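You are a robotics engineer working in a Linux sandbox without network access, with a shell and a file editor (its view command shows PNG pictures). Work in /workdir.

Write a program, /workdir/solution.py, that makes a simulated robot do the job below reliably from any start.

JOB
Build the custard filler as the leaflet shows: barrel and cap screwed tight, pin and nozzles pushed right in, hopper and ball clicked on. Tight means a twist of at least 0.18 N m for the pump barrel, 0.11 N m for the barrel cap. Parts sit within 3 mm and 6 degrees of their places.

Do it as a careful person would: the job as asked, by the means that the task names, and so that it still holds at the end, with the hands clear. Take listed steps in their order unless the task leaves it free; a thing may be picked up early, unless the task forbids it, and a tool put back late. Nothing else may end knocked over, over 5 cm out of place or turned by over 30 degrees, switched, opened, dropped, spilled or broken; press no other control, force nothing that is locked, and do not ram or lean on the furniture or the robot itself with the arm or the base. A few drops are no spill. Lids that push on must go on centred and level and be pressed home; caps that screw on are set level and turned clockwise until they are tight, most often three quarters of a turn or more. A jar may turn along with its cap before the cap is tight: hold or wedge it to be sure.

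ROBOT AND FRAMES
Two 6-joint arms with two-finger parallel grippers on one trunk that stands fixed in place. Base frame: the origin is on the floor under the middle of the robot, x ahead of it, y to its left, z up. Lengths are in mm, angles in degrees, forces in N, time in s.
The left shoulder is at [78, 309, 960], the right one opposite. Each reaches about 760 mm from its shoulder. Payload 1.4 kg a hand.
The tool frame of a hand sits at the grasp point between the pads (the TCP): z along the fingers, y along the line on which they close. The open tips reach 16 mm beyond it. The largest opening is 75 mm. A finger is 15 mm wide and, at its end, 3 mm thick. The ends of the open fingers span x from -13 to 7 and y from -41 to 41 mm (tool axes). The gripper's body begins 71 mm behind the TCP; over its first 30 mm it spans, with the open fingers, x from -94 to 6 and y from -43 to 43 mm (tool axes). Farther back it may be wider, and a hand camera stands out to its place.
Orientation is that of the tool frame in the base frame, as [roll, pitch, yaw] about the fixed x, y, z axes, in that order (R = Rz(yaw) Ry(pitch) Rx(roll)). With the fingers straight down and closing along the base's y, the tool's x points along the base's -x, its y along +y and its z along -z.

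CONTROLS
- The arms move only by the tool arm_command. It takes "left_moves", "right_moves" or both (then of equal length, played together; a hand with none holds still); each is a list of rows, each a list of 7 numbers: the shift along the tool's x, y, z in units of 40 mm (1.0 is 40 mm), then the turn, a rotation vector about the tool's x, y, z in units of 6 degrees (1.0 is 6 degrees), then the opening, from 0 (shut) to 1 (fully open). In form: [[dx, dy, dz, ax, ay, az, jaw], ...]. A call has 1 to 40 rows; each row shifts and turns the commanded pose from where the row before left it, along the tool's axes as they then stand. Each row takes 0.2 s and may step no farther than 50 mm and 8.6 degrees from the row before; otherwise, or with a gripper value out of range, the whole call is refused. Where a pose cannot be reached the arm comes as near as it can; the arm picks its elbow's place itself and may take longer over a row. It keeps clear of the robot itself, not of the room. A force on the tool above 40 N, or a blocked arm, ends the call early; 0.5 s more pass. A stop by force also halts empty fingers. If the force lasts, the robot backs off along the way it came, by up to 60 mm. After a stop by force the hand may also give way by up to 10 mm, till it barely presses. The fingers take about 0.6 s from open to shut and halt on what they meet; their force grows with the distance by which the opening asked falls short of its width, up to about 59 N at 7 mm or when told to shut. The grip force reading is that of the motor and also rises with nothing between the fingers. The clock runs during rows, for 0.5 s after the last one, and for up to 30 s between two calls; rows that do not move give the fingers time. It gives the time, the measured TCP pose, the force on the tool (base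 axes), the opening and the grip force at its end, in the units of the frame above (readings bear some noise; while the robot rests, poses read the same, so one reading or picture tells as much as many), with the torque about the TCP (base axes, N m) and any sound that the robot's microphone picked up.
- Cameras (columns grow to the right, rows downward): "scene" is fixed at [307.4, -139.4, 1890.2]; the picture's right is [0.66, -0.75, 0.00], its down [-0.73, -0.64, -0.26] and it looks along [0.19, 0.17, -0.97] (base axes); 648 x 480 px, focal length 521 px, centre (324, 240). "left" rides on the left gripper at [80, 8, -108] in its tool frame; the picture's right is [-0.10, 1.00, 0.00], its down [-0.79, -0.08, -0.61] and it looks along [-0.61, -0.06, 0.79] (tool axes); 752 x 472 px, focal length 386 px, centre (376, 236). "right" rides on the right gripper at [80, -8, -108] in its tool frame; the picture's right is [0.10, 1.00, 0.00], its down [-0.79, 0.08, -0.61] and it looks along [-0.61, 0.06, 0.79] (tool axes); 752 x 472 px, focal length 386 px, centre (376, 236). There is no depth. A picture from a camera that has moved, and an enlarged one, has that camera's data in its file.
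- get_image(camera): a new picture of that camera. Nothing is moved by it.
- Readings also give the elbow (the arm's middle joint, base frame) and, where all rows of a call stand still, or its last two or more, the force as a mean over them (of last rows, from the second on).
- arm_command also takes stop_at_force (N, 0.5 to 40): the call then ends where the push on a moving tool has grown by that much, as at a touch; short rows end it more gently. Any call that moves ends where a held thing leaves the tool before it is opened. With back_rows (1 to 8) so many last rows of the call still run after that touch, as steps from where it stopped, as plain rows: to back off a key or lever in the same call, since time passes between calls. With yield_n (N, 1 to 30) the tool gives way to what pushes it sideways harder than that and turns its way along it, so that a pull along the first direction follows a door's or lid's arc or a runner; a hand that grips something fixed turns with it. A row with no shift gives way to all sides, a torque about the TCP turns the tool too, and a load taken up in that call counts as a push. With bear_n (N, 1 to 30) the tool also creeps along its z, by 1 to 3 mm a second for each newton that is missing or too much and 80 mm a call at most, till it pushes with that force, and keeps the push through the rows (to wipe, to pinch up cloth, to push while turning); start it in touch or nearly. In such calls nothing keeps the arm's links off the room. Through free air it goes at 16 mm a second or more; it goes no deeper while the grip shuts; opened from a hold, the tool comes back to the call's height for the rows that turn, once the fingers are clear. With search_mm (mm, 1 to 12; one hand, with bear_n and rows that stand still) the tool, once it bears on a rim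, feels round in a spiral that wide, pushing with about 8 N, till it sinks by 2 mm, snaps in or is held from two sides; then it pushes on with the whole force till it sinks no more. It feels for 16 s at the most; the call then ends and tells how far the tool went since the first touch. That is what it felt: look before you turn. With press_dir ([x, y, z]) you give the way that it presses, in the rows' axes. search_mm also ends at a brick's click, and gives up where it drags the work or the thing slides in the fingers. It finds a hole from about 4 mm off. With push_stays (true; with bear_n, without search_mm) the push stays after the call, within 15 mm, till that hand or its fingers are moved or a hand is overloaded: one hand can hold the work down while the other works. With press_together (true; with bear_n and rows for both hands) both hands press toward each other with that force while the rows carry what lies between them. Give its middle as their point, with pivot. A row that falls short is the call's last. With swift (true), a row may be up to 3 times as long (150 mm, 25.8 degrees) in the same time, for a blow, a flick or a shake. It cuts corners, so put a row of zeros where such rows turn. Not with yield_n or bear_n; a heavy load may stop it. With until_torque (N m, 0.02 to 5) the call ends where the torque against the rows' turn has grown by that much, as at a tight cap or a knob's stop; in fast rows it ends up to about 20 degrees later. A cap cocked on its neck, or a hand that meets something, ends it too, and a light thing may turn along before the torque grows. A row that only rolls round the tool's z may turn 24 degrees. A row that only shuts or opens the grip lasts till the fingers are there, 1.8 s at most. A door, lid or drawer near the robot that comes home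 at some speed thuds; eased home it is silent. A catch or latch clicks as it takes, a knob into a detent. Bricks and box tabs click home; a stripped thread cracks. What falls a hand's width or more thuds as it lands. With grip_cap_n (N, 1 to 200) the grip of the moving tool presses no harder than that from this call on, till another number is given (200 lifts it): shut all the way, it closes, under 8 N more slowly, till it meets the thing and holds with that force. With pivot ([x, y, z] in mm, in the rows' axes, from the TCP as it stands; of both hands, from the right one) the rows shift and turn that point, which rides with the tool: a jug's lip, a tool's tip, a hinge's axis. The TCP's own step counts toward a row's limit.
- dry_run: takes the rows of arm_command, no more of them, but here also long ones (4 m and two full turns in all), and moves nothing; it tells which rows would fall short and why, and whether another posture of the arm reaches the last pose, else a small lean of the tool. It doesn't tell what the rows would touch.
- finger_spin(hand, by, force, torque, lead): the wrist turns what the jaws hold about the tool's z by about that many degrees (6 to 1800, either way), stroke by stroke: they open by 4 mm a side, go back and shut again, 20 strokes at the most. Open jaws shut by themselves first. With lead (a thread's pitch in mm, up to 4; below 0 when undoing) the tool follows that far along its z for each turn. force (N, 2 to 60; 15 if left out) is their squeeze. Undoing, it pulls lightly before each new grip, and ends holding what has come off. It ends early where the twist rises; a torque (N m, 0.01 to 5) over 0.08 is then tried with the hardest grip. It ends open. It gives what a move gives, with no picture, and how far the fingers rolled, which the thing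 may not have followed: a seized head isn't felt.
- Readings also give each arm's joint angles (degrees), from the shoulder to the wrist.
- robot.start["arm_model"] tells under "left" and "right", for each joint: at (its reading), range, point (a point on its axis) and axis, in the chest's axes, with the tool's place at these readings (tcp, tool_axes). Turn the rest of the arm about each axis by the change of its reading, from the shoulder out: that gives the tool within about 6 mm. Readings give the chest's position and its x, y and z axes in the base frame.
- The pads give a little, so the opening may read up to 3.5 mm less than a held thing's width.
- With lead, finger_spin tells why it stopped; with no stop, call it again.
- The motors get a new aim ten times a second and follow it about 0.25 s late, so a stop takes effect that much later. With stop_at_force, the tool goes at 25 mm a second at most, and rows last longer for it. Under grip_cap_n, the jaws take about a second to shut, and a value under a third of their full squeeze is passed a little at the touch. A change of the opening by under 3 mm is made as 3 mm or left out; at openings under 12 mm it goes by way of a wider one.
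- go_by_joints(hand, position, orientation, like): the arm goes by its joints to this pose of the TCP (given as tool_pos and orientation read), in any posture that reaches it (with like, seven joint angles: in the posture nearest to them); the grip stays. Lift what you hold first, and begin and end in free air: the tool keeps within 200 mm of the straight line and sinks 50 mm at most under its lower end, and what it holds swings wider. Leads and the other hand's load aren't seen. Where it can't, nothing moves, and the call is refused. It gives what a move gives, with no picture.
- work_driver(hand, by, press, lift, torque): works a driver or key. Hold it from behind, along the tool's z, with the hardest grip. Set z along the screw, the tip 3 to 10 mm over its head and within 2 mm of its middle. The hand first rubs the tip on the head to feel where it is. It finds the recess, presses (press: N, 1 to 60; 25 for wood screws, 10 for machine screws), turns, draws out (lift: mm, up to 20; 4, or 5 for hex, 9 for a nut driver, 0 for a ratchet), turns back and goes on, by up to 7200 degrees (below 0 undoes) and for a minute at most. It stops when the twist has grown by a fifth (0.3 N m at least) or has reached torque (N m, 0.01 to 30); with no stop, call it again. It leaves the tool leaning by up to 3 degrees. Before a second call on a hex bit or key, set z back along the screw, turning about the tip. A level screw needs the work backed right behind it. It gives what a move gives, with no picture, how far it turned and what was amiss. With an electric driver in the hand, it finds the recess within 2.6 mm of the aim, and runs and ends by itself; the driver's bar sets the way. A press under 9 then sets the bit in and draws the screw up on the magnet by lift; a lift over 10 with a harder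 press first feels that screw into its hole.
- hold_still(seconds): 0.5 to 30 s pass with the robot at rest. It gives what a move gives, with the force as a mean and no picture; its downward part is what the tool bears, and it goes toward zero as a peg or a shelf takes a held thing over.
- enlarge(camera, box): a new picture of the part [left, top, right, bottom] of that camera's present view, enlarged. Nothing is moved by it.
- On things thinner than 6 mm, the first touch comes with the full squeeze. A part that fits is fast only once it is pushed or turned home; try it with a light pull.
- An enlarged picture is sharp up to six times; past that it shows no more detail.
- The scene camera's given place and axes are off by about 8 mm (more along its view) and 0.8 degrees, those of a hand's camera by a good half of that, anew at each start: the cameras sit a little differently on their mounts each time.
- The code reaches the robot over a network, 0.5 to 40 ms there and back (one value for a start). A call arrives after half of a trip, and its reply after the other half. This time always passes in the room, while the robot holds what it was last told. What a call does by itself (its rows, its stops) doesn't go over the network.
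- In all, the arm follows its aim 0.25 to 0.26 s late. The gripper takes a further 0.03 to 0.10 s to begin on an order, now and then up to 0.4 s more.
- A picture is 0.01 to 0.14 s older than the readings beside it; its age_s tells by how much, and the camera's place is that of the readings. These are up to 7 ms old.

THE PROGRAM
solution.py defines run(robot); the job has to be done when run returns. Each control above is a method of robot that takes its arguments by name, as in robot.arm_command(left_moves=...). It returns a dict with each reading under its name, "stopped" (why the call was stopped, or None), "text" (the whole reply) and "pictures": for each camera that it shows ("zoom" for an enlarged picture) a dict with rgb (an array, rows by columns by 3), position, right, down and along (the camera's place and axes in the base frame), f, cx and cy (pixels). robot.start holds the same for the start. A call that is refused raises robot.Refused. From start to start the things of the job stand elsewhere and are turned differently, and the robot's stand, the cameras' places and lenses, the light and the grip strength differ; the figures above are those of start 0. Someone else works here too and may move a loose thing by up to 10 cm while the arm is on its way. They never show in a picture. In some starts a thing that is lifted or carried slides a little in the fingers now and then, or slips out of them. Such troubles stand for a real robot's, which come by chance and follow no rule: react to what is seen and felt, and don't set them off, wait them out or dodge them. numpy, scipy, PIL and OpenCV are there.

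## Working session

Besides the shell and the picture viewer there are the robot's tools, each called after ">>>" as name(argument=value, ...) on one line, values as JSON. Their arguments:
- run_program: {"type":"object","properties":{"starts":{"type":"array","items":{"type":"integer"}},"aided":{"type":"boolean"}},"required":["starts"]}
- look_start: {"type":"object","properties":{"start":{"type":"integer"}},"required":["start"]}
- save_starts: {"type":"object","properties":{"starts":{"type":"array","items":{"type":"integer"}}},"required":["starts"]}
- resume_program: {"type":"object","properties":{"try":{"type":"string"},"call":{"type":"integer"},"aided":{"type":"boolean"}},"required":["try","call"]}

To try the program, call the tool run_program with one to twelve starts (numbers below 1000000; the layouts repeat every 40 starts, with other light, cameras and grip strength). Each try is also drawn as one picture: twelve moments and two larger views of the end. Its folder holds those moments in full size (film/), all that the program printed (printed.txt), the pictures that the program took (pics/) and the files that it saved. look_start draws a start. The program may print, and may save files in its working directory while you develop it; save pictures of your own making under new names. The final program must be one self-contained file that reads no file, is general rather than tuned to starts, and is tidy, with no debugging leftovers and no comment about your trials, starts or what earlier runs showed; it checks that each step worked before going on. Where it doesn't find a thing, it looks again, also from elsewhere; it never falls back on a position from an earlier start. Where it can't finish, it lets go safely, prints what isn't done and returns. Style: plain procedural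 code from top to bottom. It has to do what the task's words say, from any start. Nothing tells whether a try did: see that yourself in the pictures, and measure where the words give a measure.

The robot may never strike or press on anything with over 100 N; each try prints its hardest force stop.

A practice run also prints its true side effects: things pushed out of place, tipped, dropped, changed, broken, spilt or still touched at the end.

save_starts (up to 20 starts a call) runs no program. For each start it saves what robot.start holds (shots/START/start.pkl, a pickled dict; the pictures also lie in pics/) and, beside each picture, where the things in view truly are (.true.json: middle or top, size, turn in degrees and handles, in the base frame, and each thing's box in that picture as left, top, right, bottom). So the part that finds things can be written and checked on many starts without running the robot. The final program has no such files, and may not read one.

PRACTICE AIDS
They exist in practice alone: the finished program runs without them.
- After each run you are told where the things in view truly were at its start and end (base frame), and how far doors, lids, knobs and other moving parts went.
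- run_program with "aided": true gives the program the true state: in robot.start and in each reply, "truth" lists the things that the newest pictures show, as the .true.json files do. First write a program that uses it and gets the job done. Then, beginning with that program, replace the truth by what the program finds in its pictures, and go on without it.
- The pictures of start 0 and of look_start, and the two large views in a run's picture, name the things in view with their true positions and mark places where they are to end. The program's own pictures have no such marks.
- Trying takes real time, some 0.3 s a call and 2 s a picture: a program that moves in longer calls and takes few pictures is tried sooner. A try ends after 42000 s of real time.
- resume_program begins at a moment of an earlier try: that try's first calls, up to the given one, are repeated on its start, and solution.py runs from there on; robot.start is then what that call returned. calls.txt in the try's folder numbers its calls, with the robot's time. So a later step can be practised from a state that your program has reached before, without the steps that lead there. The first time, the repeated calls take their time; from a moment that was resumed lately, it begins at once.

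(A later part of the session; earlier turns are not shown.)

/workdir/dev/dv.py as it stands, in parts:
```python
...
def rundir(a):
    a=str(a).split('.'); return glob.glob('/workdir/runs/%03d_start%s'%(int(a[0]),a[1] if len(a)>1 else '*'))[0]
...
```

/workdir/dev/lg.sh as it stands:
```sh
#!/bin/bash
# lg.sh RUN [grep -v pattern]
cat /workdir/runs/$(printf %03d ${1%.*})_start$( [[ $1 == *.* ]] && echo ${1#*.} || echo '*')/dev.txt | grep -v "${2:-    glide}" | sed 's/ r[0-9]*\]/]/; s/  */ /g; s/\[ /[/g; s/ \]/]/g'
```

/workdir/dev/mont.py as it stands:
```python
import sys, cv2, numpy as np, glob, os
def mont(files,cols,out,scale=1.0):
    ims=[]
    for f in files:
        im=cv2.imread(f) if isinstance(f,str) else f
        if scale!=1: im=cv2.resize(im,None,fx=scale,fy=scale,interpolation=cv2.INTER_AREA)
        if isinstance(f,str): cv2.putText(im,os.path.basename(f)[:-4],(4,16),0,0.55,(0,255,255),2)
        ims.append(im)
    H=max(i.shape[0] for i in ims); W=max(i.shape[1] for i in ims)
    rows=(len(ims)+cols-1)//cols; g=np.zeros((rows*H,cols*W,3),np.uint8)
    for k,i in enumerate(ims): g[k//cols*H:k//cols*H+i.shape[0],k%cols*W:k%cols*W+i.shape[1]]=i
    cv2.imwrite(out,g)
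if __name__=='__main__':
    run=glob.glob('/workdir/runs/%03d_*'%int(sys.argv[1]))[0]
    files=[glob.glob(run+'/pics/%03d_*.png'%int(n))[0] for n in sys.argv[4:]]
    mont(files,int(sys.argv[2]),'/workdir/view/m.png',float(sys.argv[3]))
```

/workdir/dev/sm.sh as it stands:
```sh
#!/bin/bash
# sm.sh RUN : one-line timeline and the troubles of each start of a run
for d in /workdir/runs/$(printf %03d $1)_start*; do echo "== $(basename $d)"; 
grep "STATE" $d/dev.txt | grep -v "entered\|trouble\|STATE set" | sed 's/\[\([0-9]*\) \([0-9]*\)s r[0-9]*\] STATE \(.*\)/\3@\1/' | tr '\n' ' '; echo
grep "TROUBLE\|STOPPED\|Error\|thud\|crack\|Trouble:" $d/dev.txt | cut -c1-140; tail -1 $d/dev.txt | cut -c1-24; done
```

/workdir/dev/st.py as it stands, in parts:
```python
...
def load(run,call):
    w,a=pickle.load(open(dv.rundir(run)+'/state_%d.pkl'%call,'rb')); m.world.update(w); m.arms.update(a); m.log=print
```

```bash
cd /workdir/dev; ./sm.sh 61; ls /workdir/runs/061_start7; head -5 /workdir/runs/061_start7/calls.txt | cut -c1-300; ./lg.sh 61.7 "    glide\|trim" | awk -F'[][ ]' '$2>=505 && $2<=520' | cut -c1-220; echo; ./lg.sh 61.19 "    glide\|trim" | awk -F'[][ ]' '$2>=955 && $2<=976' | cut -c1-220
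```

```text
== 061_start12
ready@77 ring 1@301 ring 2@358 cone 1@401 cone 2@441 barrel@605 spring@655 piston@704 cap@909 collar@952 handle@1007 pin@1101 ball@1195 tray@1355 nozzle 1@1436 nozzle 2@1502 hopper@1547 lid@1605 
[187 260s r406] TROUBLE the ring 1 hangs on its boss
[1315 1644s r4202] STOPPED stopped in row 5 (right hand): the arm was blocked (hand on something outside); the commanded pose is now the mea
[1608 2000s r5625]     g
== 061_start19
ready@81 ring 1@122 ring 2@210 cone 1@247 cone 2@284 barrel@427 spring@482 piston@532 cap@733 collar@777 handle@893 
[138 218s r321] STOPPED stopped in row 23 (left hand): the held thing left the tool; the commanded pose is now the measured one
[138 218s r321] SOUND heard: thud
[138 218s r321] TROUBLE the left arm stopped in row 23 (left hand): the held thing left the tool; the commanded pose is now the measured one
[906 1172s r2443] STOPPED stopped in row 4 (right hand): the held thing left the tool; the commanded pose is now the measured one
[975 1268s r2554] TROUBLE the pin is not to be found
[1024 1333s r2629] TROUBLE the pin is not to be found
[1073 1399s r2698] TROUBLE the pin is not to be found
[1122 1464s r2768] TROUBLE the pin is not to be found
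[1171 1530s r2844] TROUBLE the pin is not to be found
[1220 1595s r2917] TROUBLE the pin is not to be found
main.Trouble: the pin is not to be found
main.Trouble: the pin is not to be found

== 061_start4
ready@70 ring 1@136 ring 2@263 cone 1@301 cone 2@344 barrel@478 
[671 906s r2154] TROUBLE the spring does not go into its seat
[807 1057s r2580] TROUBLE the spring has left the fingers
[810 1060s r2592] TROUBLE there is no room to set the spring down
[817 1066s r2610] TROUBLE the spring has left the fingers
[820 1071s r2632] TROUBLE there is no room to set the spring down
[827 1078s r2651] TROUBLE the spring has left the fingers
main.Trouble: the spring has left the fingers
main.Trouble: the spring has left the fingers
main.Trouble: there is no room to set the spring down

== 061_start7
ready@75 ring 1@179 ring 2@225 cone 1@262 cone 2@302 barrel@503 
[519 737s r1494] STOPPED stopped in row 7 (right hand): the held thing left the tool; the commanded pose is now the measured one
[519 737s r1494] TROUBLE the right arm stopped in row 7 (right hand): the held thing left the tool; the commanded pose is now the measured o
[580 817s r1578] TROUBLE the spring is not to be found
[629 882s r1641] TROUBLE the spring is not to be found
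[678 948s r1709] TROUBLE the spring is not to be found
[727 1013s r1778] TROUBLE the spring is not to be found
[776 1079s r1848] TROUBLE the spring is not to be found
main.Trouble: the spring is not to be found
main.Trouble: the spring is not to be found

calls.txt
dev.txt
film
film.png
fits.pkl
log.pkl
my
pics
printed.txt
solution.py
state_115.pkl
state_179.pkl
state_219.pkl
state_225.pkl
state_256.pkl
state_262.pkl
state_295.pkl
state_302.pkl
state_369.pkl
state_375.pkl
state_503.pkl
state_519.pkl
state_580.pkl
state_629.pkl
state_678.pkl
state_727.pkl
state_75.pkl
state_776.pkl
1 0.9 s go_by_joints
2 2.0 s go_by_joints
3 2.0 s get_image
4 8.3 s enlarge
5 12.6 s arm_command
[509 725s] fit spring [509] q 0.54 d [0.9 1.5 0.6 0. 0.1 -0.]
[513 728s] fit spring [513] q 0.54 d [-0. 0.2 0. -0.1 0.3 0.]
[514 730s] pick miss [6.7 0.8 2.7 -0.1 1.1 0.3]
[515 732s] gap 30.2 for 32 [6.6 0. 2.7 0. 1.1 0.3]
[518 735s] fit spring [518] q 0.42 d [-0. -0. -0. -0. -0. 0.]
[518 735s] fit spring [518] q 0.54 d [1. 0.3 -2.8 0.1 0.7 -0.1]
[519 737s] STOPPED stopped in row 7 (right hand): the held thing left the tool; the commanded pose is now the measured one
[519 737s] TROUBLE the right arm stopped in row 7 (right hand): the held thing left the tool; the commanded pose is now the measured one
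[519 737s] STATE trouble

[959 1245s] search ('pin',) 0.39 [361.5 -119.2 17.7 0. 0. -4.7]
[975 1268s] search ('pin',) 0.36 [342.9 -110.1 21. 0. 0. 86.2]
[975 1268s] TROUBLE the pin is not to be found
[975 1268s] STATE trouble
```

```bash
cd /workdir/dev; ./lg.sh 61.19 "    glide\|trim" | awk -F'[][ ]' '($2>=893 && $2<=925) || ($2>=125 && $2<=160)' | cut -c1-200; cat > t15.py <<'E'
import pickle,sys,numpy as np,dv
L=pickle.load(open(dv.rundir(sys.argv[1])+'/log.pkl','rb'))
a,b=int(sys.argv[2]),int(sys.argv[3]); h=sys.argv[4]
for n,name,k,r in L:
    if a<=n<=b: print(n,name,r.get('time'),r.get(h+'_tool_pos'),r.get(h+'_finger_gap'),len(k.get(h+'_moves',[])),(r.get('stopped') or '')[:30])
E
python3 t15.py 61.19 134 139 left; python3 t15.py 61.19 902 907 right; python3 t15.py 61.7 514 520 right; ls /workdir/runs/061_start7/pics | head
```

```text
[128 202s] fit ring [128] q 0.75 d [-1.6 -3.2 0.8 0.3 0.1 0.]
[132 205s] fit ring [132] q 0.75 d [-0.3 -0.1 0.2 0. 0.2 -0.]
[133 207s] pick miss [-0.1 0.5 -0.2 -0.1 -0.2 0.5]
[134 210s] gap 4.6 for 6 [0.3 0.2 0.2 -0.1 -0.1 0.5]
[137 212s] fit ring [137] q 0.16 d [0. 0. 0. 0. 0. 0.]
[137 212s] fit ring [137] q 0.80 d [-3. -1. 2.1 -1.7 2. 1.7]
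[138 218s] STOPPED stopped in row 23 (left hand): the held thing left the tool; the commanded pose is now the measured one
[138 218s] SOUND heard: thud
[138 218s] TROUBLE the left arm stopped in row 23 (left hand): the held thing left the tool; the commanded pose is now the measured one
[138 218s] STATE trouble
[143 222s] search ('ring 2',) 0.00 None
[146 225s] search ('ring 2',) 0.00 None
[149 229s] search ('ring 2',) 0.00 None
[152 234s] search ('ring 2',) 0.00 None
[159 246s] RESYNC [0. 0. -0. -0. -0. 0.]
[893 1156s] fit body [892] q 0.59 d [-0.8 0.4 -0.5 -0.2 -0.1 -0.1]
[893 1156s] fit body [892, 893] q 0.64 d [1.4 -0.9 0.7 0. 0.1 -0.1]
[893 1156s] look handle 
[893 1156s] fit handle [893] q 0.76 d [0.3 0.2 0. 0.5 -0.1 0.8]
[893 1156s] SEATED handle 0.76 [0.3 -0.5 -0.1 0.5 -0.1 0.8] verr [-0.5 -0.8 1.2]
[893 1156s] TRUTH body [459.0, 80.0, 855.0] -89.0 0 [('pump handle', [59, 1, 201], 1, 0)]
[893 1156s] STATE handle
[893 1156s] grasp pin right tilt 34 1.13 0.72
[899 1165s] fit pin [899] q 0.62 d [-4.5 0.4 1.7 -0. 0.3 0.7]
[903 1168s] fit pin [903] q 0.51 d [-0.4 -0.1 0.1 0. -0.4 -0.2]
[904 1170s] pick miss [-1.9 -0. 0.2 -0. -0.1 -0.1]
[905 1171s] gap 16.3 for 17.5 [-2.1 0.3 0.3 -0.1 -0.3 0.2]
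[906 1172s] STOPPED stopped in row 4 (right hand): the held thing left the tool; the commanded pose is now the measured one
[908 1174s] fit pin [908] q 0.03 d [0. 0. 0. -0. -0. 0.]
[908 1174s] fit pin [908] q 0.18 d [-2.3 2.2 -1.5 0.2 -2.7 1.1]
[908 1174s] fit pin [908] q 0.45 d [-10.4 2.5 4.5 -3.9 2.1 -0.4]
[908 1174s] fit pin [908] q 0.41 d [-10.8 2.8 7.5 -6.3 10.6 -0.2]
[912 1178s] grasp pin right tilt 34 1.13 0.72
[913 1179s] RESYNC [0.1 -0.4 -1. 0.6 0. 0.]
[919 1184s] fit pin [919] q 0.32 d [6.1 -1.9 -6.1 0. -2.4 -4.]
[919 1184s] fit pin [919] q 0.32 d [8.5 -2. -6.6 0.8 -8.9 -4.6]
[919 1184s] search ('pin',) 0.44 [363.1 -113.8 20.3 -0. -0. -99.6]
[922 1189s] search ('pin',) 0.43 [361.3 -121.7 19.9 -0. -0. -97.6]
[925 1194s] search ('pin',) 0.36 [356.9 -116.6 17.6 0. 0. -3.4]
134 arm_command 209.5 [355.3, 467.6, 780.2] 4.6 3 
135 arm_command 210.8 [355.0, 467.9, 805.2] 4.6 4 
136 hold_still 211.8 [355.1, 468.0, 805.2] 4.6 0 
137 enlarge None None None 0 
138 arm_command 217.8 [354.3, 71.7, 976.7] 0.0 31 stopped in row 23 (left hand):
139 arm_command 218.5 [354.2, 71.5, 976.7] 0.0 1 
902 hold_still 1168.3 [403.1, -267.2, 810.3] 35.9 0 
903 get_image None None None 0 
904 arm_command 1169.9 [401.4, -266.4, 786.4] 35.9 5 
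905 arm_command 1171.2 [401.6, -266.3, 786.4] 16.3 3 
906 arm_command 1172.5 [406.5, -266.5, 818.0] 0.0 4 stopped in row 4 (right hand):
907 hold_still 1173.5 [406.3, -266.8, 817.5] 0.0 0 
514 arm_command 729.8 [563.1, -253.3, 783.5] 50.5 5 
515 arm_command 732.3 [563.4, -254.0, 783.6] 30.2 3 
516 arm_command 733.6 [563.4, -253.3, 808.8] 30.2 4 
517 hold_still 734.7 [563.5, -253.3, 809.0] 30.2 0 
518 enlarge None None None 0 
519 arm_command 736.7 [519.2, -197.3, 967.3] 18.3 11 stopped in row 7 (right hand):
520 arm_command 737.4 [518.8, -197.0, 967.0] 4.9 1 
000_left.json
000_left.png
000_right.json
000_right.png
000_scene.json
000_scene.png
003_scene.json
003_scene.png
004_zoom.json
004_zoom.png
```

```bash
cd /workdir/runs; for d in 061_* 059_*; do echo $d $(stat -c '%y' $d/my/3.png | cut -c12-19) $(stat -c '%y' $d/dev.txt | cut -c12-19) $(tail -1 $d/calls.txt); done; nproc; free -g | head -2; df -h /workdir | tail -1; cd ../dev; for s in 4 7 12 19; do echo == $s; ./lg.sh 61.$s "    glide\|trim\|  fit\|search" | grep "ring" | grep -v "look\|grasp\|TRUTH" | cut -c1-150; done
```

```text
061_start12 19:22:44 20:56:25 1609 2004.2 s arm_command
061_start19 19:22:44 20:11:23 1224 1601.4 s arm_command
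061_start4 19:22:44 20:07:13 830 1082.4 s arm_command
061_start7 19:22:44 19:53:33 780 1084.7 s arm_command
059_start10 17:39:32 18:30:13 942 1294.0 s arm_command
059_start17 17:39:32 18:28:04 1433 1642.4 s arm_command
059_start6 17:39:30 18:12:45 814 1061.0 s arm_command
059_start7 17:39:32 18:10:48 661 920.6 s arm_command
2
               total        used        free      shared  buff/cache   available
Mem:               3           0           3           0           0           3
/dev/vda        252G  6.7G   75G   9% /
== 4
[130 216s] STATE entered ring 1
[136 221s] SEATED ring 1 0.76 [-0.1 -0.2 0.5 0.7 0.3 0.] verr [-0.9 -0.4 0.2]
[136 221s] STATE ring 1
[207 316s] STATE entered ring 2
[221 328s] SEATED ring 2 0.75 [-0.2 0.3 12.4 -22.5 -7.2 1.1] verr [-1. 0.4 -0.3]
[226 335s] SEATED ring 2 0.73 [-0.1 0.8 12.5 -22.9 -7.3 1.1] verr [-0.9 0.9 -0.2]
[238 351s] ring push [0.3 -1. -0.] [75.5 -2.2 90. 162.3 13.6 -64.8] [0.1 -3.5 12.4]
[242 354s] SEATED ring 2 0.75 [-0.1 -0.5 9.3 -15.6 -2. -0.] verr [-0.6 1.4 -0.2]
[247 360s] SEATED ring 2 0.76 [-0.2 -0.3 9.2 -15.7 -1.8 -0.] verr [-0.7 1.6 -0.3]
[259 377s] ring push [0.1 -1. -0.] [79.1 -2.6 86.5 -164. 14.1 63.6] [3.8 -1.7 8.8]
[263 380s] SEATED ring 2 0.73 [0.2 -0. 0.3 0. 0. 0.] verr [-1. 1.2 -0.]
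[263 380s] STATE ring 2
[671 906s] TROUBLE the spring does not go into its seat
[807 1057s] TROUBLE the spring has left the fingers
[810 1060s] TROUBLE there is no room to set the spring down
[817 1066s] TROUBLE the spring has left the fingers
[820 1071s] TROUBLE there is no room to set the spring down
[827 1078s] TROUBLE the spring has left the fingers
 hand, part = bring(name), kind(name)
 File "/workdir/dev/main.py", line 1697, in bring
main.Trouble: the spring has left the fingers
During handling of the above exception, another exception occurred:
main.Trouble: the spring has left the fingers
During handling of the above exception, another exception occurred:
main.Trouble: there is no room to set the spring down
== 7
[115 181s] STATE entered ring 1
[137 230s] SEATED ring 1 0.77 [-0.1 0.1 11.3 -12.6 12.3 -0.] verr [0.3 1. -0.2]
[142 235s] SEATED ring 1 0.74 [-0. -0.2 11.7 -12.8 12.4 0.] verr [0.4 0.7 0.2]
[154 249s] ring push [-0.7 -0.7 -0.] [-74.8 -3.8 99. -111.7 92.8 44.1] [4.4 1.9 21.5]
[158 252s] SEATED ring 1 0.72 [-0.1 -0.5 9.9 -15. 5.7 0.] verr [-0.2 0.6 0.4]
[163 257s] SEATED ring 1 0.74 [0.2 -0.6 10.1 -15.5 5.6 0.] verr [0.1 0.5 0.6]
[175 272s] ring push [-0.3 -0.9 -0.] [-90.9 -2.2 86.5 -12. 136.8 4.3] [-5.6 -1.4 8.9]
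[179 275s] SEATED ring 1 0.74 [0.1 0.8 0.2 -0.3 0.1 -0.] verr [0.6 1.8 -0.1]
[179 275s] STATE ring 1
[219 336s] STATE entered ring 2
[225 340s] SEATED ring 2 0.75 [0.3 -0.1 0.3 0.3 -0.2 0.] verr [0.8 0.9 0.]
[225 340s] STATE ring 2
[580 817s] TROUBLE the spring is not to be found
[629 882s] TROUBLE the spring is not to be found
[678 948s] TROUBLE the spring is not to be found
[727 1013s] TROUBLE the spring is not to be found
[776 1079s] TROUBLE the spring is not to be found
 hand, part = bring(name), kind(name)
 File "/workdir/dev/main.py", line 1691, in bring
main.Trouble: the spring is not to be found
During handling of the above exception, another exception occurred:
main.Trouble: the spring is not to be found
== 12
[112 179s] STATE entered ring 1
[126 192s] SEATED ring 1 0.79 [-0.5 -0.1 12.6 -0.9 -25.6 -0.2] verr [1. 0.4 -0.1]
[131 197s] SEATED ring 1 0.79 [-0.7 -0.1 12.7 -0.7 -25.4 -0.1] verr [0.8 0.4 -0.]
[143 212s] ring push [1. -0. -0.] [-77.5 -4. 91.1 -111.9 93.5 43.8] [1.7 1.4 13.5]
[147 215s] SEATED ring 1 0.75 [-0.1 -0.6 11.8 3.2 -21. 0.] verr [0.7 -0.3 0.2]
[152 219s] SEATED ring 1 0.79 [-0.2 -0.4 11.8 2.9 -21.2 0.4] verr [0.6 -0.1 0.2]
[164 235s] ring push [1. 0.1 -0.] [-77.5 -3.2 90.7 -112. 94.2 43.6] [1.7 2. 13.1]
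[168 237s] SEATED ring 1 0.64 [-0.1 -0.3 11.6 2.5 -20.7 -0.] verr [0.7 -0. -0.]
[173 242s] SEATED ring 1 0.79 [-0.1 -0.2 11.6 2.4 -21. -0.] verr [0.7 0.1 -0.]
[187 260s] TROUBLE the ring 1 hangs on its boss
[227 303s] STATE entered ring 1
[233 308s] SEATED ring 1 0.61 [3.6 -1.7 12.8 -5.2 -16.5 0.1] verr [3.7 -0.8 1.3]
[238 314s] SEATED ring 1 0.8 [0. -0.2 12.2 -3.5 -16.7 -0.] verr [0.1 0.5 0.7]
[243 318s] SEATED ring 1 0.76 [0.1 0. 12. -3.1 -16.6 -0.] verr [0.2 0.7 0.6]
[255 333s] ring push [1. -0.2 -0.] [-78.5 -3.1 93.7 -101.9 101.5 40.1] [1.6 2.5 16.1]
[259 336s] SEATED ring 1 0.75 [0. -0.6 11.8 -10.4 -12.7 -1.5] verr [0.4 0.6 0.4]
[264 341s] SEATED ring 1 0.79 [-0.1 -0.5 11.9 -10.5 -12.8 -0.] verr [0.3 0.7 0.4]
[276 355s] ring push [0.8 -0.6 -0.] [-79.4 5.2 93.7 -69. 119.4 29.4] [3.6 10.6 16.4]
[280 358s] SEATED ring 1 0.7 [-0.3 -0.2 11. -10.7 10.6 -0.] verr [0.7 1. 0.6]
[285 362s] SEATED ring 1 0.75 [-0.6 -0.5 11.3 -10.5 10.5 0.] verr [0.5 -0.3 0.9]
[297 378s] ring push [-0.7 -0.7 -0.] [-80.8 -4.1 92.6 -146.7 85.7 23.6] [0. -5.8 14.2]
[301 380s] SEATED ring 1 0.69 [-0.6 -0. 0.6 0.5 0. -0.] verr [0.7 0.4 0.3]
[301 380s] STATE ring 1
[352 442s] STATE entered ring 2
[358 447s] SEATED ring 2 0.74 [-0.3 0.5 0.3 0.3 -0.1 -0.] verr [1. 0.3 0.]
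[358 447s] STATE ring 2
[642 823s] STATE entered spring
[650 833s] SEATED spring 0.6 [-3.8 1.9 -6.9 -0.5 0.8 -0.] verr [-3.3 2.9 -6.9]
[655 837s] SEATED spring 0.58 [-2.8 3.2 -3.3 -0.6 1.4 -0.] verr [-2.2 4.2 -3.3]
[655 837s] STATE spring
== 19
[116 188s] STATE entered ring 1
[122 192s] SEATED ring 1 0.74 [-0.4 0.5 0.4 0.3 -0.1 -0.] verr [0.3 -0. 0.1]
[122 192s] STATE ring 1
[204 304s] STATE entered ring 2
[210 309s] SEATED ring 2 0.73 [-0.6 0.6 0.4 0.3 0.1 -0.] verr [0.1 -0.3 0.1]
[210 309s] STATE ring 2
[476 669s] STATE entered spring
[482 674s] SEATED spring 0.73 [-2. 1. -2.5 0.1 1.6 0.] verr [-1.9 3.2 -2.5]
[482 674s] STATE spring
 hand, part = bring(name), kind(name)
 File "/workdir/dev/main.py", line 1691, in bring
During handling of the above exception, another exception occurred:
```

View /workdir/start0/pics/000_scene.png

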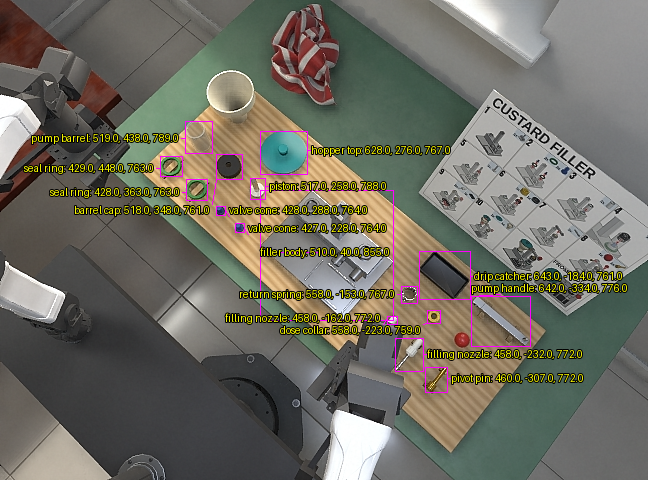

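>>> run_program(starts=[0,1,2,3,4,5,6,7], aided=true)

```text
start 0: the program ran to its end; ended at 15 s after 12 calls; force stops 0; side effects: none; picture: runs/062_start0/film.png
truly, at the start (base frame, mm): filler body middle [510.0, 40.0, 855.0], turned -91.0 degrees; valve cone middle [428.0, 288.0, 764.0], turned -91.0 degrees; seal ring middle [429.0, 448.0, 763.0], turned -91.0 degrees; valve cone middle [427.0, 228.0, 764.0], turned -91.0 degrees; seal ring middle [428.0, 363.0, 763.0], turned -91.0 degrees; return spring middle [558.0, -153.0, 767.0], turned -91.0 degrees; piston middle [517.0, 258.0, 788.0], turned -91.0 degrees; dose collar middle [558.0, -223.0, 759.0], turned -91.0 degrees; pump handle middle [642.0, -334.0, 776.0], turned -91.0 degrees; pivot pin middle [460.0, -307.0, 772.0], turned -91.0 degrees; drip catcher middle [643.0, -184.0, 761.0], turned -91.0 degrees; filling nozzle middle [458.0, -162.0, 772.0], turned -91.0 degrees; filling nozzle middle [458.0, -232.0, 772.0], turned -91.0 degrees; hopper top middle [628.0, 276.0, 767.0], turned -91.0 degrees; pump barrel middle [519.0, 438.0, 789.0], turned -91.0 degrees; barrel cap middle [518.0, 348.0, 761.0], turned -91.0 degrees
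truly, at the end (base frame, mm): filler body middle [510.0, 40.0, 855.0], turned -91.0 degrees; valve cone middle [428.0, 288.0, 764.0], turned -91.0 degrees; seal ring middle [429.0, 448.0, 763.0], turned -91.0 degrees; valve cone middle [427.0, 228.0, 764.0], turned -91.0 degrees; seal ring middle [428.0, 363.0, 763.0], turned -91.0 degrees; return spring middle [558.0, -153.0, 767.0], turned -91.0 degrees; piston middle [517.0, 258.0, 788.0], turned -91.0 degrees; dose collar middle [558.0, -223.0, 759.0], turned -91.0 degrees; pump handle middle [642.0, -334.0, 776.0], turned -91.0 degrees; pivot pin middle [460.0, -307.0, 772.0], turned -91.0 degrees; drip catcher middle [643.0, -184.0, 761.0], turned -91.0 degrees; filling nozzle middle [458.0, -162.0, 772.0], turned -91.0 degrees; filling nozzle middle [458.0, -232.0, 772.0], turned -91.0 degrees; hopper top middle [628.0, 276.0, 767.0], turned -91.0 degrees; pump barrel middle [519.0, 438.0, 789.0], turned -91.0 degrees; barrel cap middle [518.0, 348.0, 761.0], turned -91.0 degrees
start 743 took 24.9 cpu 0.3 0.08 0.05 0.00 1/135 86

start 1: the program ran to its end; ended at 15 s after 12 calls; force stops 0; side effects: none; picture: runs/062_start1/film.png
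truly, at the start (base frame, mm): filler body middle [514.0, 32.0, 855.0], turned -91.0 degrees; valve cone middle [433.0, 281.0, 764.0], turned -91.0 degrees; seal ring middle [435.0, 441.0, 763.0], turned -91.0 degrees; valve cone middle [432.0, 221.0, 764.0], turned -91.0 degrees; seal ring middle [434.0, 356.0, 763.0], turned -91.0 degrees; return spring middle [561.0, -161.0, 767.0], turned -91.0 degrees; piston middle [522.0, 249.0, 788.0], turned -91.0 degrees; dose collar middle [560.0, -231.0, 759.0], turned -91.0 degrees; pump handle middle [643.0, -343.0, 776.0], turned -91.0 degrees; pivot pin middle [461.0, -315.0, 772.0], turned -91.0 degrees; drip catcher middle [645.0, -193.0, 761.0], turned -91.0 degrees; filling nozzle middle [461.0, -170.0, 772.0], turned -91.0 degrees; filling nozzle middle [460.0, -240.0, 772.0], turned -91.0 degrees; hopper top middle [632.0, 267.0, 767.0], turned -91.0 degrees; pump barrel middle [525.0, 429.0, 789.0], turned -91.0 degrees; barrel cap middle [524.0, 339.0, 761.0], turned -91.0 degrees
truly, at the end (base frame, mm): filler body middle [514.0, 32.0, 855.0], turned -91.0 degrees; valve cone middle [433.0, 281.0, 764.0], turned -91.0 degrees; seal ring middle [435.0, 441.0, 763.0], turned -91.0 degrees; valve cone middle [432.0, 221.0, 764.0], turned -91.0 degrees; seal ring middle [434.0, 356.0, 763.0], turned -91.0 degrees; return spring middle [561.0, -161.0, 767.0], turned -91.0 degrees; piston middle [522.0, 249.0, 788.0], turned -91.0 degrees; dose collar middle [560.0, -231.0, 759.0], turned -91.0 degrees; pump handle middle [643.0, -343.0, 776.0], turned -91.0 degrees; pivot pin middle [461.0, -315.0, 772.0], turned -91.0 degrees; drip catcher middle [645.0, -193.0, 761.0], turned -91.0 degrees; filling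 nozzle middle [461.0, -170.0, 772.0], turned -91.0 degrees; filling nozzle middle [460.0, -240.0, 772.0], turned -91.0 degrees; hopper top middle [632.0, 267.0, 767.0], turned -91.0 degrees; pump barrel middle [525.0, 429.0, 789.0], turned -91.0 degrees; barrel cap middle [524.0, 339.0, 761.0], turned -91.0 degrees
start 693 took 32.1 cpu 0.3 0.06 0.04 0.00 1/138 89

start 2: the program ran to its end; ended at 15 s after 12 calls; force stops 0; side effects: none; picture: runs/062_start2/film.png
truly, at the start (base frame, mm): filler body middle [512.0, 38.0, 855.0], turned -92.0 degrees; valve cone middle [435.0, 288.0, 764.0], turned -92.0 degrees; seal ring middle [441.0, 448.0, 763.0], turned -92.0 degrees; valve cone middle [433.0, 228.0, 764.0], turned -92.0 degrees; seal ring middle [438.0, 363.0, 763.0], turned -92.0 degrees; return spring middle [555.0, -156.0, 767.0], turned -92.0 degrees; piston middle [524.0, 255.0, 788.0], turned -92.0 degrees; dose collar middle [553.0, -226.0, 759.0], turned -92.0 degrees; pump handle middle [634.0, -339.0, 776.0], turned -92.0 degrees; pivot pin middle [453.0, -308.0, 772.0], turned -92.0 degrees; drip catcher middle [639.0, -189.0, 761.0], turned -92.0 degrees; filling nozzle middle [455.0, -163.0, 772.0], turned -92.0 degrees; filling nozzle middle [453.0, -233.0, 772.0], turned -92.0 degrees; hopper top middle [635.0, 272.0, 767.0], turned -92.0 degrees; pump barrel middle [530.0, 435.0, 789.0], turned -92.0 degrees; barrel cap middle [527.0, 345.0, 761.0], turned -92.0 degrees
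truly, at the end (base frame, mm): filler body middle [512.0, 38.0, 855.0], turned -92.0 degrees; valve cone middle [435.0, 288.0, 764.0], turned -92.0 degrees; seal ring middle [441.0, 448.0, 763.0], turned -92.0 degrees; valve cone middle [433.0, 228.0, 764.0], turned -92.0 degrees; seal ring middle [438.0, 363.0, 763.0], turned -92.0 degrees; return spring middle [555.0, -156.0, 767.0], turned -92.0 degrees; piston middle [524.0, 255.0, 788.0], turned -92.0 degrees; dose collar middle [553.0, -226.0, 759.0], turned -92.0 degrees; pump handle middle [634.0, -339.0, 776.0], turned -92.0 degrees; pivot pin middle [453.0, -308.0, 772.0], turned -92.0 degrees; drip catcher middle [639.0, -189.0, 761.0], turned -92.0 degrees; filling nozzle middle [455.0, -163.0, 772.0], turned -92.0 degrees; filling nozzle middle [453.0, -233.0, 772.0], turned -92.0 degrees; hopper top middle [635.0, 272.0, 767.0], turned -92.0 degrees; pump barrel middle [530.0, 435.0, 789.0], turned -92.0 degrees; barrel cap middle [527.0, 345.0, 761.0], turned -92.0 degrees
start 741 took 24.8 cpu 0.3 0.09 0.05 0.00 1/138 89

start 3: the program ran to its end; ended at 15 s after 12 calls; force stops 0; side effects: none; picture: runs/062_start3/film.png
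truly, at the start (base frame, mm): filler body middle [507.0, 38.0, 855.0], turned -91.0 degrees; valve cone middle [429.0, 287.0, 764.0], turned -91.0 degrees; seal ring middle [433.0, 447.0, 763.0], turned -91.0 degrees; valve cone middle [427.0, 227.0, 764.0], turned -91.0 degrees; seal ring middle [430.0, 362.0, 763.0], turned -91.0 degrees; return spring middle [552.0, -156.0, 767.0], turned -91.0 degrees; piston middle [518.0, 255.0, 788.0], turned -91.0 degrees; dose collar middle [551.0, -226.0, 759.0], turned -91.0 degrees; pump handle middle [633.0, -339.0, 776.0], turned -91.0 degrees; pivot pin middle [451.0, -309.0, 772.0], turned -91.0 degrees; drip catcher middle [637.0, -188.0, 761.0], turned -91.0 degrees; filling nozzle middle [452.0, -164.0, 772.0], turned -91.0 degrees; filling nozzle middle [450.0, -234.0, 772.0], turned -91.0 degrees; hopper top middle [628.0, 272.0, 767.0], turned -91.0 degrees; pump barrel middle [522.0, 435.0, 789.0], turned -91.0 degrees; barrel cap middle [520.0, 345.0, 761.0], turned -91.0 degrees
truly, at the end (base frame, mm): filler body middle [507.0, 38.0, 855.0], turned -91.0 degrees; valve cone middle [429.0, 287.0, 764.0], turned -91.0 degrees; seal ring middle [433.0, 447.0, 763.0], turned -91.0 degrees; valve cone middle [427.0, 227.0, 764.0], turned -91.0 degrees; seal ring middle [430.0, 362.0, 763.0], turned -91.0 degrees; return spring middle [552.0, -156.0, 767.0], turned -91.0 degrees; piston middle [518.0, 255.0, 788.0], turned -91.0 degrees; dose collar middle [551.0, -226.0, 759.0], turned -91.0 degrees; pump handle middle [633.0, -339.0, 776.0], turned -91.0 degrees; pivot pin middle [451.0, -309.0, 772.0], turned -91.0 degrees; drip catcher middle [637.0, -188.0, 761.0], turned -91.0 degrees; filling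 nozzle middle [452.0, -164.0, 772.0], turned -91.0 degrees; filling nozzle middle [450.0, -234.0, 772.0], turned -91.0 degrees; hopper top middle [628.0, 272.0, 767.0], turned -91.0 degrees; pump barrel middle [522.0, 435.0, 789.0], turned -91.0 degrees; barrel cap middle [520.0, 345.0, 761.0], turned -91.0 degrees
start 743 took 26.2 cpu 0.3 0.08 0.05 0.00 1/132 83

start 4: the program ran to its end; ended at 16 s after 12 calls; force stops 0; side effects: none; picture: runs/062_start4/film.png
truly, at the start (base frame, mm): filler body middle [392.0, -331.0, 855.0], turned -137.0 degrees; valve cone middle [513.0, -99.0, 764.0], turned -137.0 degrees; seal ring middle [629.0, 11.0, 763.0], turned -137.0 degrees; valve cone middle [470.0, -141.0, 764.0], turned -137.0 degrees; seal ring middle [568.0, -48.0, 763.0], turned -137.0 degrees; return spring middle [287.0, -500.0, 767.0], turned -137.0 degrees; piston middle [553.0, -185.0, 788.0], turned -137.0 degrees; dose collar middle [236.0, -548.0, 759.0], turned -137.0 degrees; pump handle middle [214.0, -686.0, 776.0], turned -137.0 degrees; pivot pin middle [107.0, -536.0, 772.0], turned -137.0 degrees; drip catcher middle [323.0, -582.0, 761.0], turned -137.0 degrees; filling nozzle middle [211.0, -434.0, 772.0], turned -137.0 degrees; filling nozzle middle [160.0, -483.0, 772.0], turned -137.0 degrees; hopper top middle [643.0, -252.0, 767.0], turned -137.0 degrees; pump barrel middle [684.0, -62.0, 789.0], turned -137.0 degrees; barrel cap middle [619.0, -124.0, 761.0], turned -137.0 degrees
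truly, at the end (base frame, mm): filler body middle [392.0, -331.0, 855.0], turned -137.0 degrees; valve cone middle [513.0, -99.0, 764.0], turned -137.0 degrees; seal ring middle [629.0, 11.0, 763.0], turned -137.0 degrees; valve cone middle [470.0, -141.0, 764.0], turned -137.0 degrees; seal ring middle [568.0, -48.0, 763.0], turned -137.0 degrees; return spring middle [287.0, -500.0, 767.0], turned -137.0 degrees; piston middle [553.0, -185.0, 788.0], turned -137.0 degrees; dose collar middle [236.0, -548.0, 759.0], turned -137.0 degrees; pump handle middle [214.0, -686.0, 776.0], turned -137.0 degrees; pivot pin middle [107.0, -536.0, 772.0], turned -137.0 degrees; drip catcher middle [323.0, -582.0, 761.0], turned -137.0 degrees; filling nozzle middle [211.0, -434.0, 772.0], turned -137.0 degrees; filling nozzle middle [160.0, -483.0, 772.0], turned -137.0 degrees; hopper top middle [643.0, -252.0, 767.0], turned -137.0 degrees; pump barrel middle [684.0, -62.0, 789.0], turned -137.0 degrees; barrel cap middle [619.0, -124.0, 761.0], turned -137.0 degrees
start 696 took 34.3 cpu 0.3 0.06 0.04 0.00 1/132 83

start 5: the program ran to its end; ended at 15 s after 12 calls; force stops 0; side effects: none; picture: runs/062_start5/film.png
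truly, at the start (base frame, mm): filler body middle [513.0, 43.0, 855.0], turned -92.0 degrees; valve cone middle [435.0, 293.0, 764.0], turned -92.0 degrees; seal ring middle [439.0, 453.0, 763.0], turned -92.0 degrees; valve cone middle [433.0, 233.0, 764.0], turned -92.0 degrees; seal ring middle [437.0, 368.0, 763.0], turned -92.0 degrees; return spring middle [558.0, -151.0, 767.0], turned -92.0 degrees; piston middle [524.0, 260.0, 788.0], turned -92.0 degrees; dose collar middle [556.0, -221.0, 759.0], turned -92.0 degrees; pump handle middle [638.0, -334.0, 776.0], turned -92.0 degrees; pivot pin middle [457.0, -303.0, 772.0], turned -92.0 degrees; drip catcher middle [642.0, -183.0, 761.0], turned -92.0 degrees; filling nozzle middle [458.0, -158.0, 772.0], turned -92.0 degrees; filling nozzle middle [456.0, -228.0, 772.0], turned -92.0 degrees; hopper top middle [635.0, 277.0, 767.0], turned -92.0 degrees; pump barrel middle [529.0, 440.0, 789.0], turned -92.0 degrees; barrel cap middle [526.0, 350.0, 761.0], turned -92.0 degrees
truly, at the end (base frame, mm): filler body middle [513.0, 43.0, 855.0], turned -92.0 degrees; valve cone middle [435.0, 293.0, 764.0], turned -92.0 degrees; seal ring middle [439.0, 453.0, 763.0], turned -92.0 degrees; valve cone middle [433.0, 233.0, 764.0], turned -92.0 degrees; seal ring middle [437.0, 368.0, 763.0], turned -92.0 degrees; return spring middle [558.0, -151.0, 767.0], turned -92.0 degrees; piston middle [524.0, 260.0, 788.0], turned -92.0 degrees; dose collar middle [556.0, -221.0, 759.0], turned -92.0 degrees; pump handle middle [638.0, -334.0, 776.0], turned -92.0 degrees; pivot pin middle [457.0, -303.0, 772.0], turned -92.0 degrees; drip catcher middle [642.0, -183.0, 761.0], turned -92.0 degrees; filling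 nozzle middle [458.0, -158.0, 772.0], turned -92.0 degrees; filling nozzle middle [456.0, -228.0, 772.0], turned -92.0 degrees; hopper top middle [635.0, 277.0, 767.0], turned -92.0 degrees; pump barrel middle [529.0, 440.0, 789.0], turned -92.0 degrees; barrel cap middle [526.0, 350.0, 761.0], turned -92.0 degrees
start 741 took 25.2 cpu 0.3 0.09 0.05 0.00 1/141 92

start 6: the program ran to its end; ended at 15 s after 12 calls; force stops 0; side effects: none; picture: runs/062_start6/film.png
truly, at the start (base frame, mm): filler body middle [493.0, 42.0, 855.0], turned -89.0 degrees; valve cone middle [405.0, 288.0, 764.0], turned -89.0 degrees; seal ring middle [403.0, 448.0, 763.0], turned -89.0 degrees; valve cone middle [406.0, 228.0, 764.0], turned -89.0 degrees; seal ring middle [404.0, 363.0, 763.0], turned -89.0 degrees; return spring middle [546.0, -150.0, 767.0], turned -89.0 degrees; piston middle [496.0, 260.0, 788.0], turned -89.0 degrees; dose collar middle [546.0, -220.0, 759.0], turned -89.0 degrees; pump handle middle [633.0, -329.0, 776.0], turned -89.0 degrees; pivot pin middle [450.0, -306.0, 772.0], turned -89.0 degrees; drip catcher middle [631.0, -179.0, 761.0], turned -89.0 degrees; filling nozzle middle [446.0, -161.0, 772.0], turned -89.0 degrees; filling nozzle middle [447.0, -231.0, 772.0], turned -89.0 degrees; hopper top middle [605.0, 281.0, 767.0], turned -89.0 degrees; pump barrel middle [494.0, 440.0, 789.0], turned -89.0 degrees; barrel cap middle [495.0, 350.0, 761.0], turned -89.0 degrees
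truly, at the end (base frame, mm): filler body middle [493.0, 42.0, 855.0], turned -89.0 degrees; valve cone middle [405.0, 288.0, 764.0], turned -89.0 degrees; seal ring middle [403.0, 448.0, 763.0], turned -89.0 degrees; valve cone middle [406.0, 228.0, 764.0], turned -89.0 degrees; seal ring middle [404.0, 363.0, 763.0], turned -89.0 degrees; return spring middle [546.0, -150.0, 767.0], turned -89.0 degrees; piston middle [496.0, 260.0, 788.0], turned -89.0 degrees; dose collar middle [546.0, -220.0, 759.0], turned -89.0 degrees; pump handle middle [633.0, -329.0, 776.0], turned -89.0 degrees; pivot pin middle [450.0, -306.0, 772.0], turned -89.0 degrees; drip catcher middle [631.0, -179.0, 761.0], turned -89.0 degrees; filling nozzle middle [446.0, -161.0, 772.0], turned -89.0 degrees; filling nozzle middle [447.0, -231.0, 772.0], turned -89.0 degrees; hopper top middle [605.0, 281.0, 767.0], turned -89.0 degrees; pump barrel middle [494.0, 440.0, 789.0], turned -89.0 degrees; barrel cap middle [495.0, 350.0, 761.0], turned -89.0 degrees
start 689 took 30.6 cpu 0.3 0.07 0.04 0.00 1/141 92

start 7: the program ran to its end; ended at 15 s after 12 calls; force stops 0; side effects: none; picture: runs/062_start7/film.png
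truly, at the start (base frame, mm): filler body middle [512.0, -61.0, 855.0], turned -90.0 degrees; valve cone middle [425.0, 186.0, 764.0], turned -90.0 degrees; seal ring middle [424.0, 346.0, 763.0], turned -90.0 degrees; valve cone middle [425.0, 126.0, 764.0], turned -90.0 degrees; seal ring middle [424.0, 261.0, 763.0], turned -90.0 degrees; return spring middle [563.0, -253.0, 767.0], turned -90.0 degrees; piston middle [515.0, 156.0, 788.0], turned -90.0 degrees; dose collar middle [563.0, -323.0, 759.0], turned -90.0 degrees; pump handle middle [649.0, -433.0, 776.0], turned -90.0 degrees; pivot pin middle [467.0, -409.0, 772.0], turned -90.0 degrees; drip catcher middle [648.0, -283.0, 761.0], turned -90.0 degrees; filling nozzle middle [463.0, -264.0, 772.0], turned -90.0 degrees; filling nozzle middle [463.0, -334.0, 772.0], turned -90.0 degrees; hopper top middle [625.0, 177.0, 767.0], turned -90.0 degrees; pump barrel middle [514.0, 336.0, 789.0], turned -90.0 degrees; barrel cap middle [514.0, 246.0, 761.0], turned -90.0 degrees
truly, at the end (base frame, mm): filler body middle [512.0, -61.0, 855.0], turned -90.0 degrees; valve cone middle [425.0, 186.0, 764.0], turned -90.0 degrees; seal ring middle [424.0, 346.0, 763.0], turned -90.0 degrees; valve cone middle [425.0, 126.0, 764.0], turned -90.0 degrees; seal ring middle [424.0, 261.0, 763.0], turned -90.0 degrees; return spring middle [563.0, -253.0, 767.0], turned -90.0 degrees; piston middle [515.0, 156.0, 788.0], turned -90.0 degrees; dose collar middle [563.0, -323.0, 759.0], turned -90.0 degrees; pump handle middle [649.0, -433.0, 776.0], turned -90.0 degrees; pivot pin middle [467.0, -409.0, 772.0], turned -90.0 degrees; drip catcher middle [648.0, -283.0, 761.0], turned -90.0 degrees; filling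 nozzle middle [463.0, -264.0, 772.0], turned -90.0 degrees; filling nozzle middle [463.0, -334.0, 772.0], turned -90.0 degrees; hopper top middle [625.0, 177.0, 767.0], turned -90.0 degrees; pump barrel middle [514.0, 336.0, 789.0], turned -90.0 degrees; barrel cap middle [514.0, 246.0, 761.0], turned -90.0 degrees
start 696 took 34.0 cpu 0.3 0.06 0.04 0.00 1/135 86
```

```bash
cd /workdir/dev; cp -r src src_v10; ./lg.sh 61.4 "    glide\|trim" | awk -F'[][ ]' '($2>=478 && $2<=520)' | cut -c1-170; cat dv.py | head -40; cat show.py
```

```text
[478 689s] TRUTH body [433.0, -347.0, 855.0] -157.0 0 [('pump barrel', [70, 0, 107], 23, 0)]
[478 689s] STATE barrel
[478 689s] grasp spring right tilt 22 1.13 1.11
[484 697s] fit spring [484] q 0.51 d [-0.3 5.5 -0.8 0.1 0. -0.]
[488 701s] fit spring [488] q 0.52 d [1.1 -0.1 -1.1 0.1 0.1 -0.]
[489 702s] pick miss [0.1 -1.1 1.4 0.2 -0.3 -0.2]
[490 705s] gap 30.2 for 32 [1.7 -0.7 2.2 0.4 -0. 0.3]
[493 707s] fit spring [493] q 0.37 d [0. -0. -0. 0. 0. 0.]
[493 707s] fit spring [493] q 0.49 d [-1. 1. 0.3 0.1 0.6 0.]
[493 707s] fit spring [493] q 0.52 d [1.4 0.3 -6.1 -0.3 -1.4 0.3]
[493 707s] fit spring [493] q 0.47 d [5.1 0.1 -14.2 -1.3 -4.7 0.5]
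[497 712s] fit body [496] q 0.61 d [-1.7 2.3 -3. 0.1 0.1 -0.2]
[497 712s] fit body [496, 497] q 0.58 d [-0.3 -0. -0.6 0. 0.1 0.1]
[497 712s] fit barrel [496, 497] q 0.49 d [2. -0.5 0.5 0.3 -0.3 -0.]
[497 712s] fit spring [497] q 0.43 d [0. 0. 0. 0. 0. 0.]
[497 712s] fit spring [497] q 0.51 d [-0.5 0.9 0.2 -0.5 1.5 0.3]
[497 712s] fit spring [497] q 0.56 d [2.6 0.1 -7. -0.3 -2.2 0.1]
[497 712s] look spring [47.1 1.3 113.7 0.6 2.4 -0.] [-1.8 -0.2 -1.1] verr [-3.3 -1.2 -2.4]
[503 717s] fit body [502] q 0.63 d [0. -1.4 0.5 -0.1 0.2 -0.1]
[503 717s] fit body [502, 503] q 0.61 d [-0.1 -0. -0.2 0. 0. 0.1]
[503 717s] fit barrel [502, 503] q 0.55 d [1.7 0.3 1.3 -0.4 0.3 0.]
[503 717s] fit spring [503] q 0.53 d [-0. 0. 0. -0. -0. -0.]
[503 717s] fit spring [503] q 0.52 d [0.2 0. -0.2 0.4 0.8 -0.1]
[503 717s] look spring [-2.3 0.5 70.8 0.4 -0.1 0.2] [-0.1 0.1 0.2] verr [-3.2 -0.4 -2.]
[506 722s] dip 0.0 [-0.1 -0.5 58.1 -0.9 -2.1 0.3]
[507 726s] rock [-2.9 0.3 56.1 0.4 0.1 0.4]
[510 728s] fit body [509] q 0.64 d [0.9 0.3 -0.1 0.1 -0.1 0.]
[510 728s] fit body [509, 510] q 0.59 d [-0.1 -0. -0. 0. -0. 0.1]
[510 728s] fit barrel [509, 510] q 0.57 d [0. 0.2 0.3 -0.3 -0.2 -0.]
[510 728s] fit spring [510] q 0.40 d [-0. -0. 0. 0. -0. 0.]
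[510 728s] fit spring [510] q 0.47 d [0.2 -0.1 -1.8 -0. 5.1 -0.]
[510 728s] fit spring [510] q 0.47 d [1.4 0.3 -4.6 -1.7 4. 1.]
[510 728s] fit spring [510] q 0.46 d [-0.6 0. 0.9 0.8 13.1 -0.3]
[510 728s] look spring [-1.3 -0. 58.1 0.2 -4.8 0.3] [-0.1 0.3 0.5] verr [-2.1 -0.1 -0.4]
[516 733s] fit body [515] q 0.64 d [-0.7 -0.5 0.5 -0.2 0.1 -0.]
[516 733s] fit body [515, 516] q 0.61 d [-0.4 0. -0.2 0. 0. 0.]
[516 733s] fit barrel [515, 516] q 0.53 d [0. -0.1 -0.2 0.1 -0. 0.]
[516 733s] fit spring [516] q 0.45 d [0. 0. 0. 0. -0. 0.]
[516 733s] fit spring [516] q 0.47 d [1.1 0.5 -2.6 0. 0.6 0.1]
[516 733s] fit spring [516] q 0.57 d [-0.3 0.3 2.9 1.2 4.8 -0.1]
[516 733s] look spring [-0.2 0.8 72.2 1.2 -5. -0.2] [-0. 0.2 0.3] verr [-3.8 -0.8 -2.5]
"""dev helpers on top of main"""
import cv2, numpy as np, main as m
from mont import mont
np.set_printoptions(precision=2,suppress=True,linewidth=200)
def draw(pic,items,blockers=(),im=None):
    im=np.ascontiguousarray(pic['rgb'][...,::-1]).copy() if im is None else im
    for shape,T in items:
        P,u,n=m.visible_edges(pic,m.placed(shape,T),list(blockers),5)
        if not len(P): continue
        d,w=m.match(pic,u,n,1.0)
        for p,ww in zip(u,w): cv2.circle(im,(int(p[0]*16),int(p[1]*16)),14,(0,255,0) if ww>0.5 else (0,0,255),-1,cv2.LINE_AA,4)
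    return im
import glob, pickle
def rundir(a):
    a=str(a).split('.'); return glob.glob('/workdir/runs/%03d_start%s'%(int(a[0]),a[1] if len(a)>1 else '*'))[0]
def runpics(a):
    run=rundir(a)
    if glob.glob(run+'/my'): return {int(f.split('/')[-1][:-4]):f for f in glob.glob(run+'/my/*.png')}
    files=sorted(f for f in glob.glob(run+'/pics/*.png') if '/000_' not in f)
    log=pickle.load(open(run+'/log.pkl','rb')); ns=[l[0] for l in log if l[1] in('get_image','enlarge')]
    return dict(zip(ns,files[len(files)-len(ns):]))
def full(p,files): return dict(p,rgb=cv2.imread(files[p['n']])[...,::-1].copy())
"""show.py RUN COLS SCALE n1 n2 ... : pictures with the fits drawn"""
from dv import *
import sys,glob,pickle,os
run=rundir(sys.argv[1])
F=pickle.load(open(run+'/fits.pkl','rb')); ims=[]
files=sorted(f for f in glob.glob(run+'/pics/*.png') if '/000_' not in f)
log=pickle.load(open(run+'/log.pkl','rb')); ns=[l[0] for l in log if l[1] in('get_image','enlarge')]
files={n:run+'/my/%d.png'%n for n in ns}
for a in sys.argv[4:]:
    n=int(a.rstrip('r')); im=cv2.imread(files[n]); last={}
    for pics,name,shape,guess,frame,spread,bl,at,q in F:
        for p in pics:
            if p['n']==n and name!='other': last[name,tuple((at[:3,3]/25).round())]=(dict(p,rgb=im[...,::-1].copy()),shape,at,bl)
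    if not a.endswith('r'):
        for p,shape,at,bl in last.values(): im=draw(p,[(shape,at)],bl,im)
    if im.shape[1]==752: im=im[::-1,::-1].copy()
    cv2.putText(im,str(n),(4,20),0,0.7,(0,255,255),2); ims.append(im)
mont(ims,int(sys.argv[2]),'/workdir/view/m.png',float(sys.argv[3]))
```

```bash
cd /workdir/dev; python3 show.py 61.4 2 1.0 488 488r 493 493r
```

```text
(no output)
```

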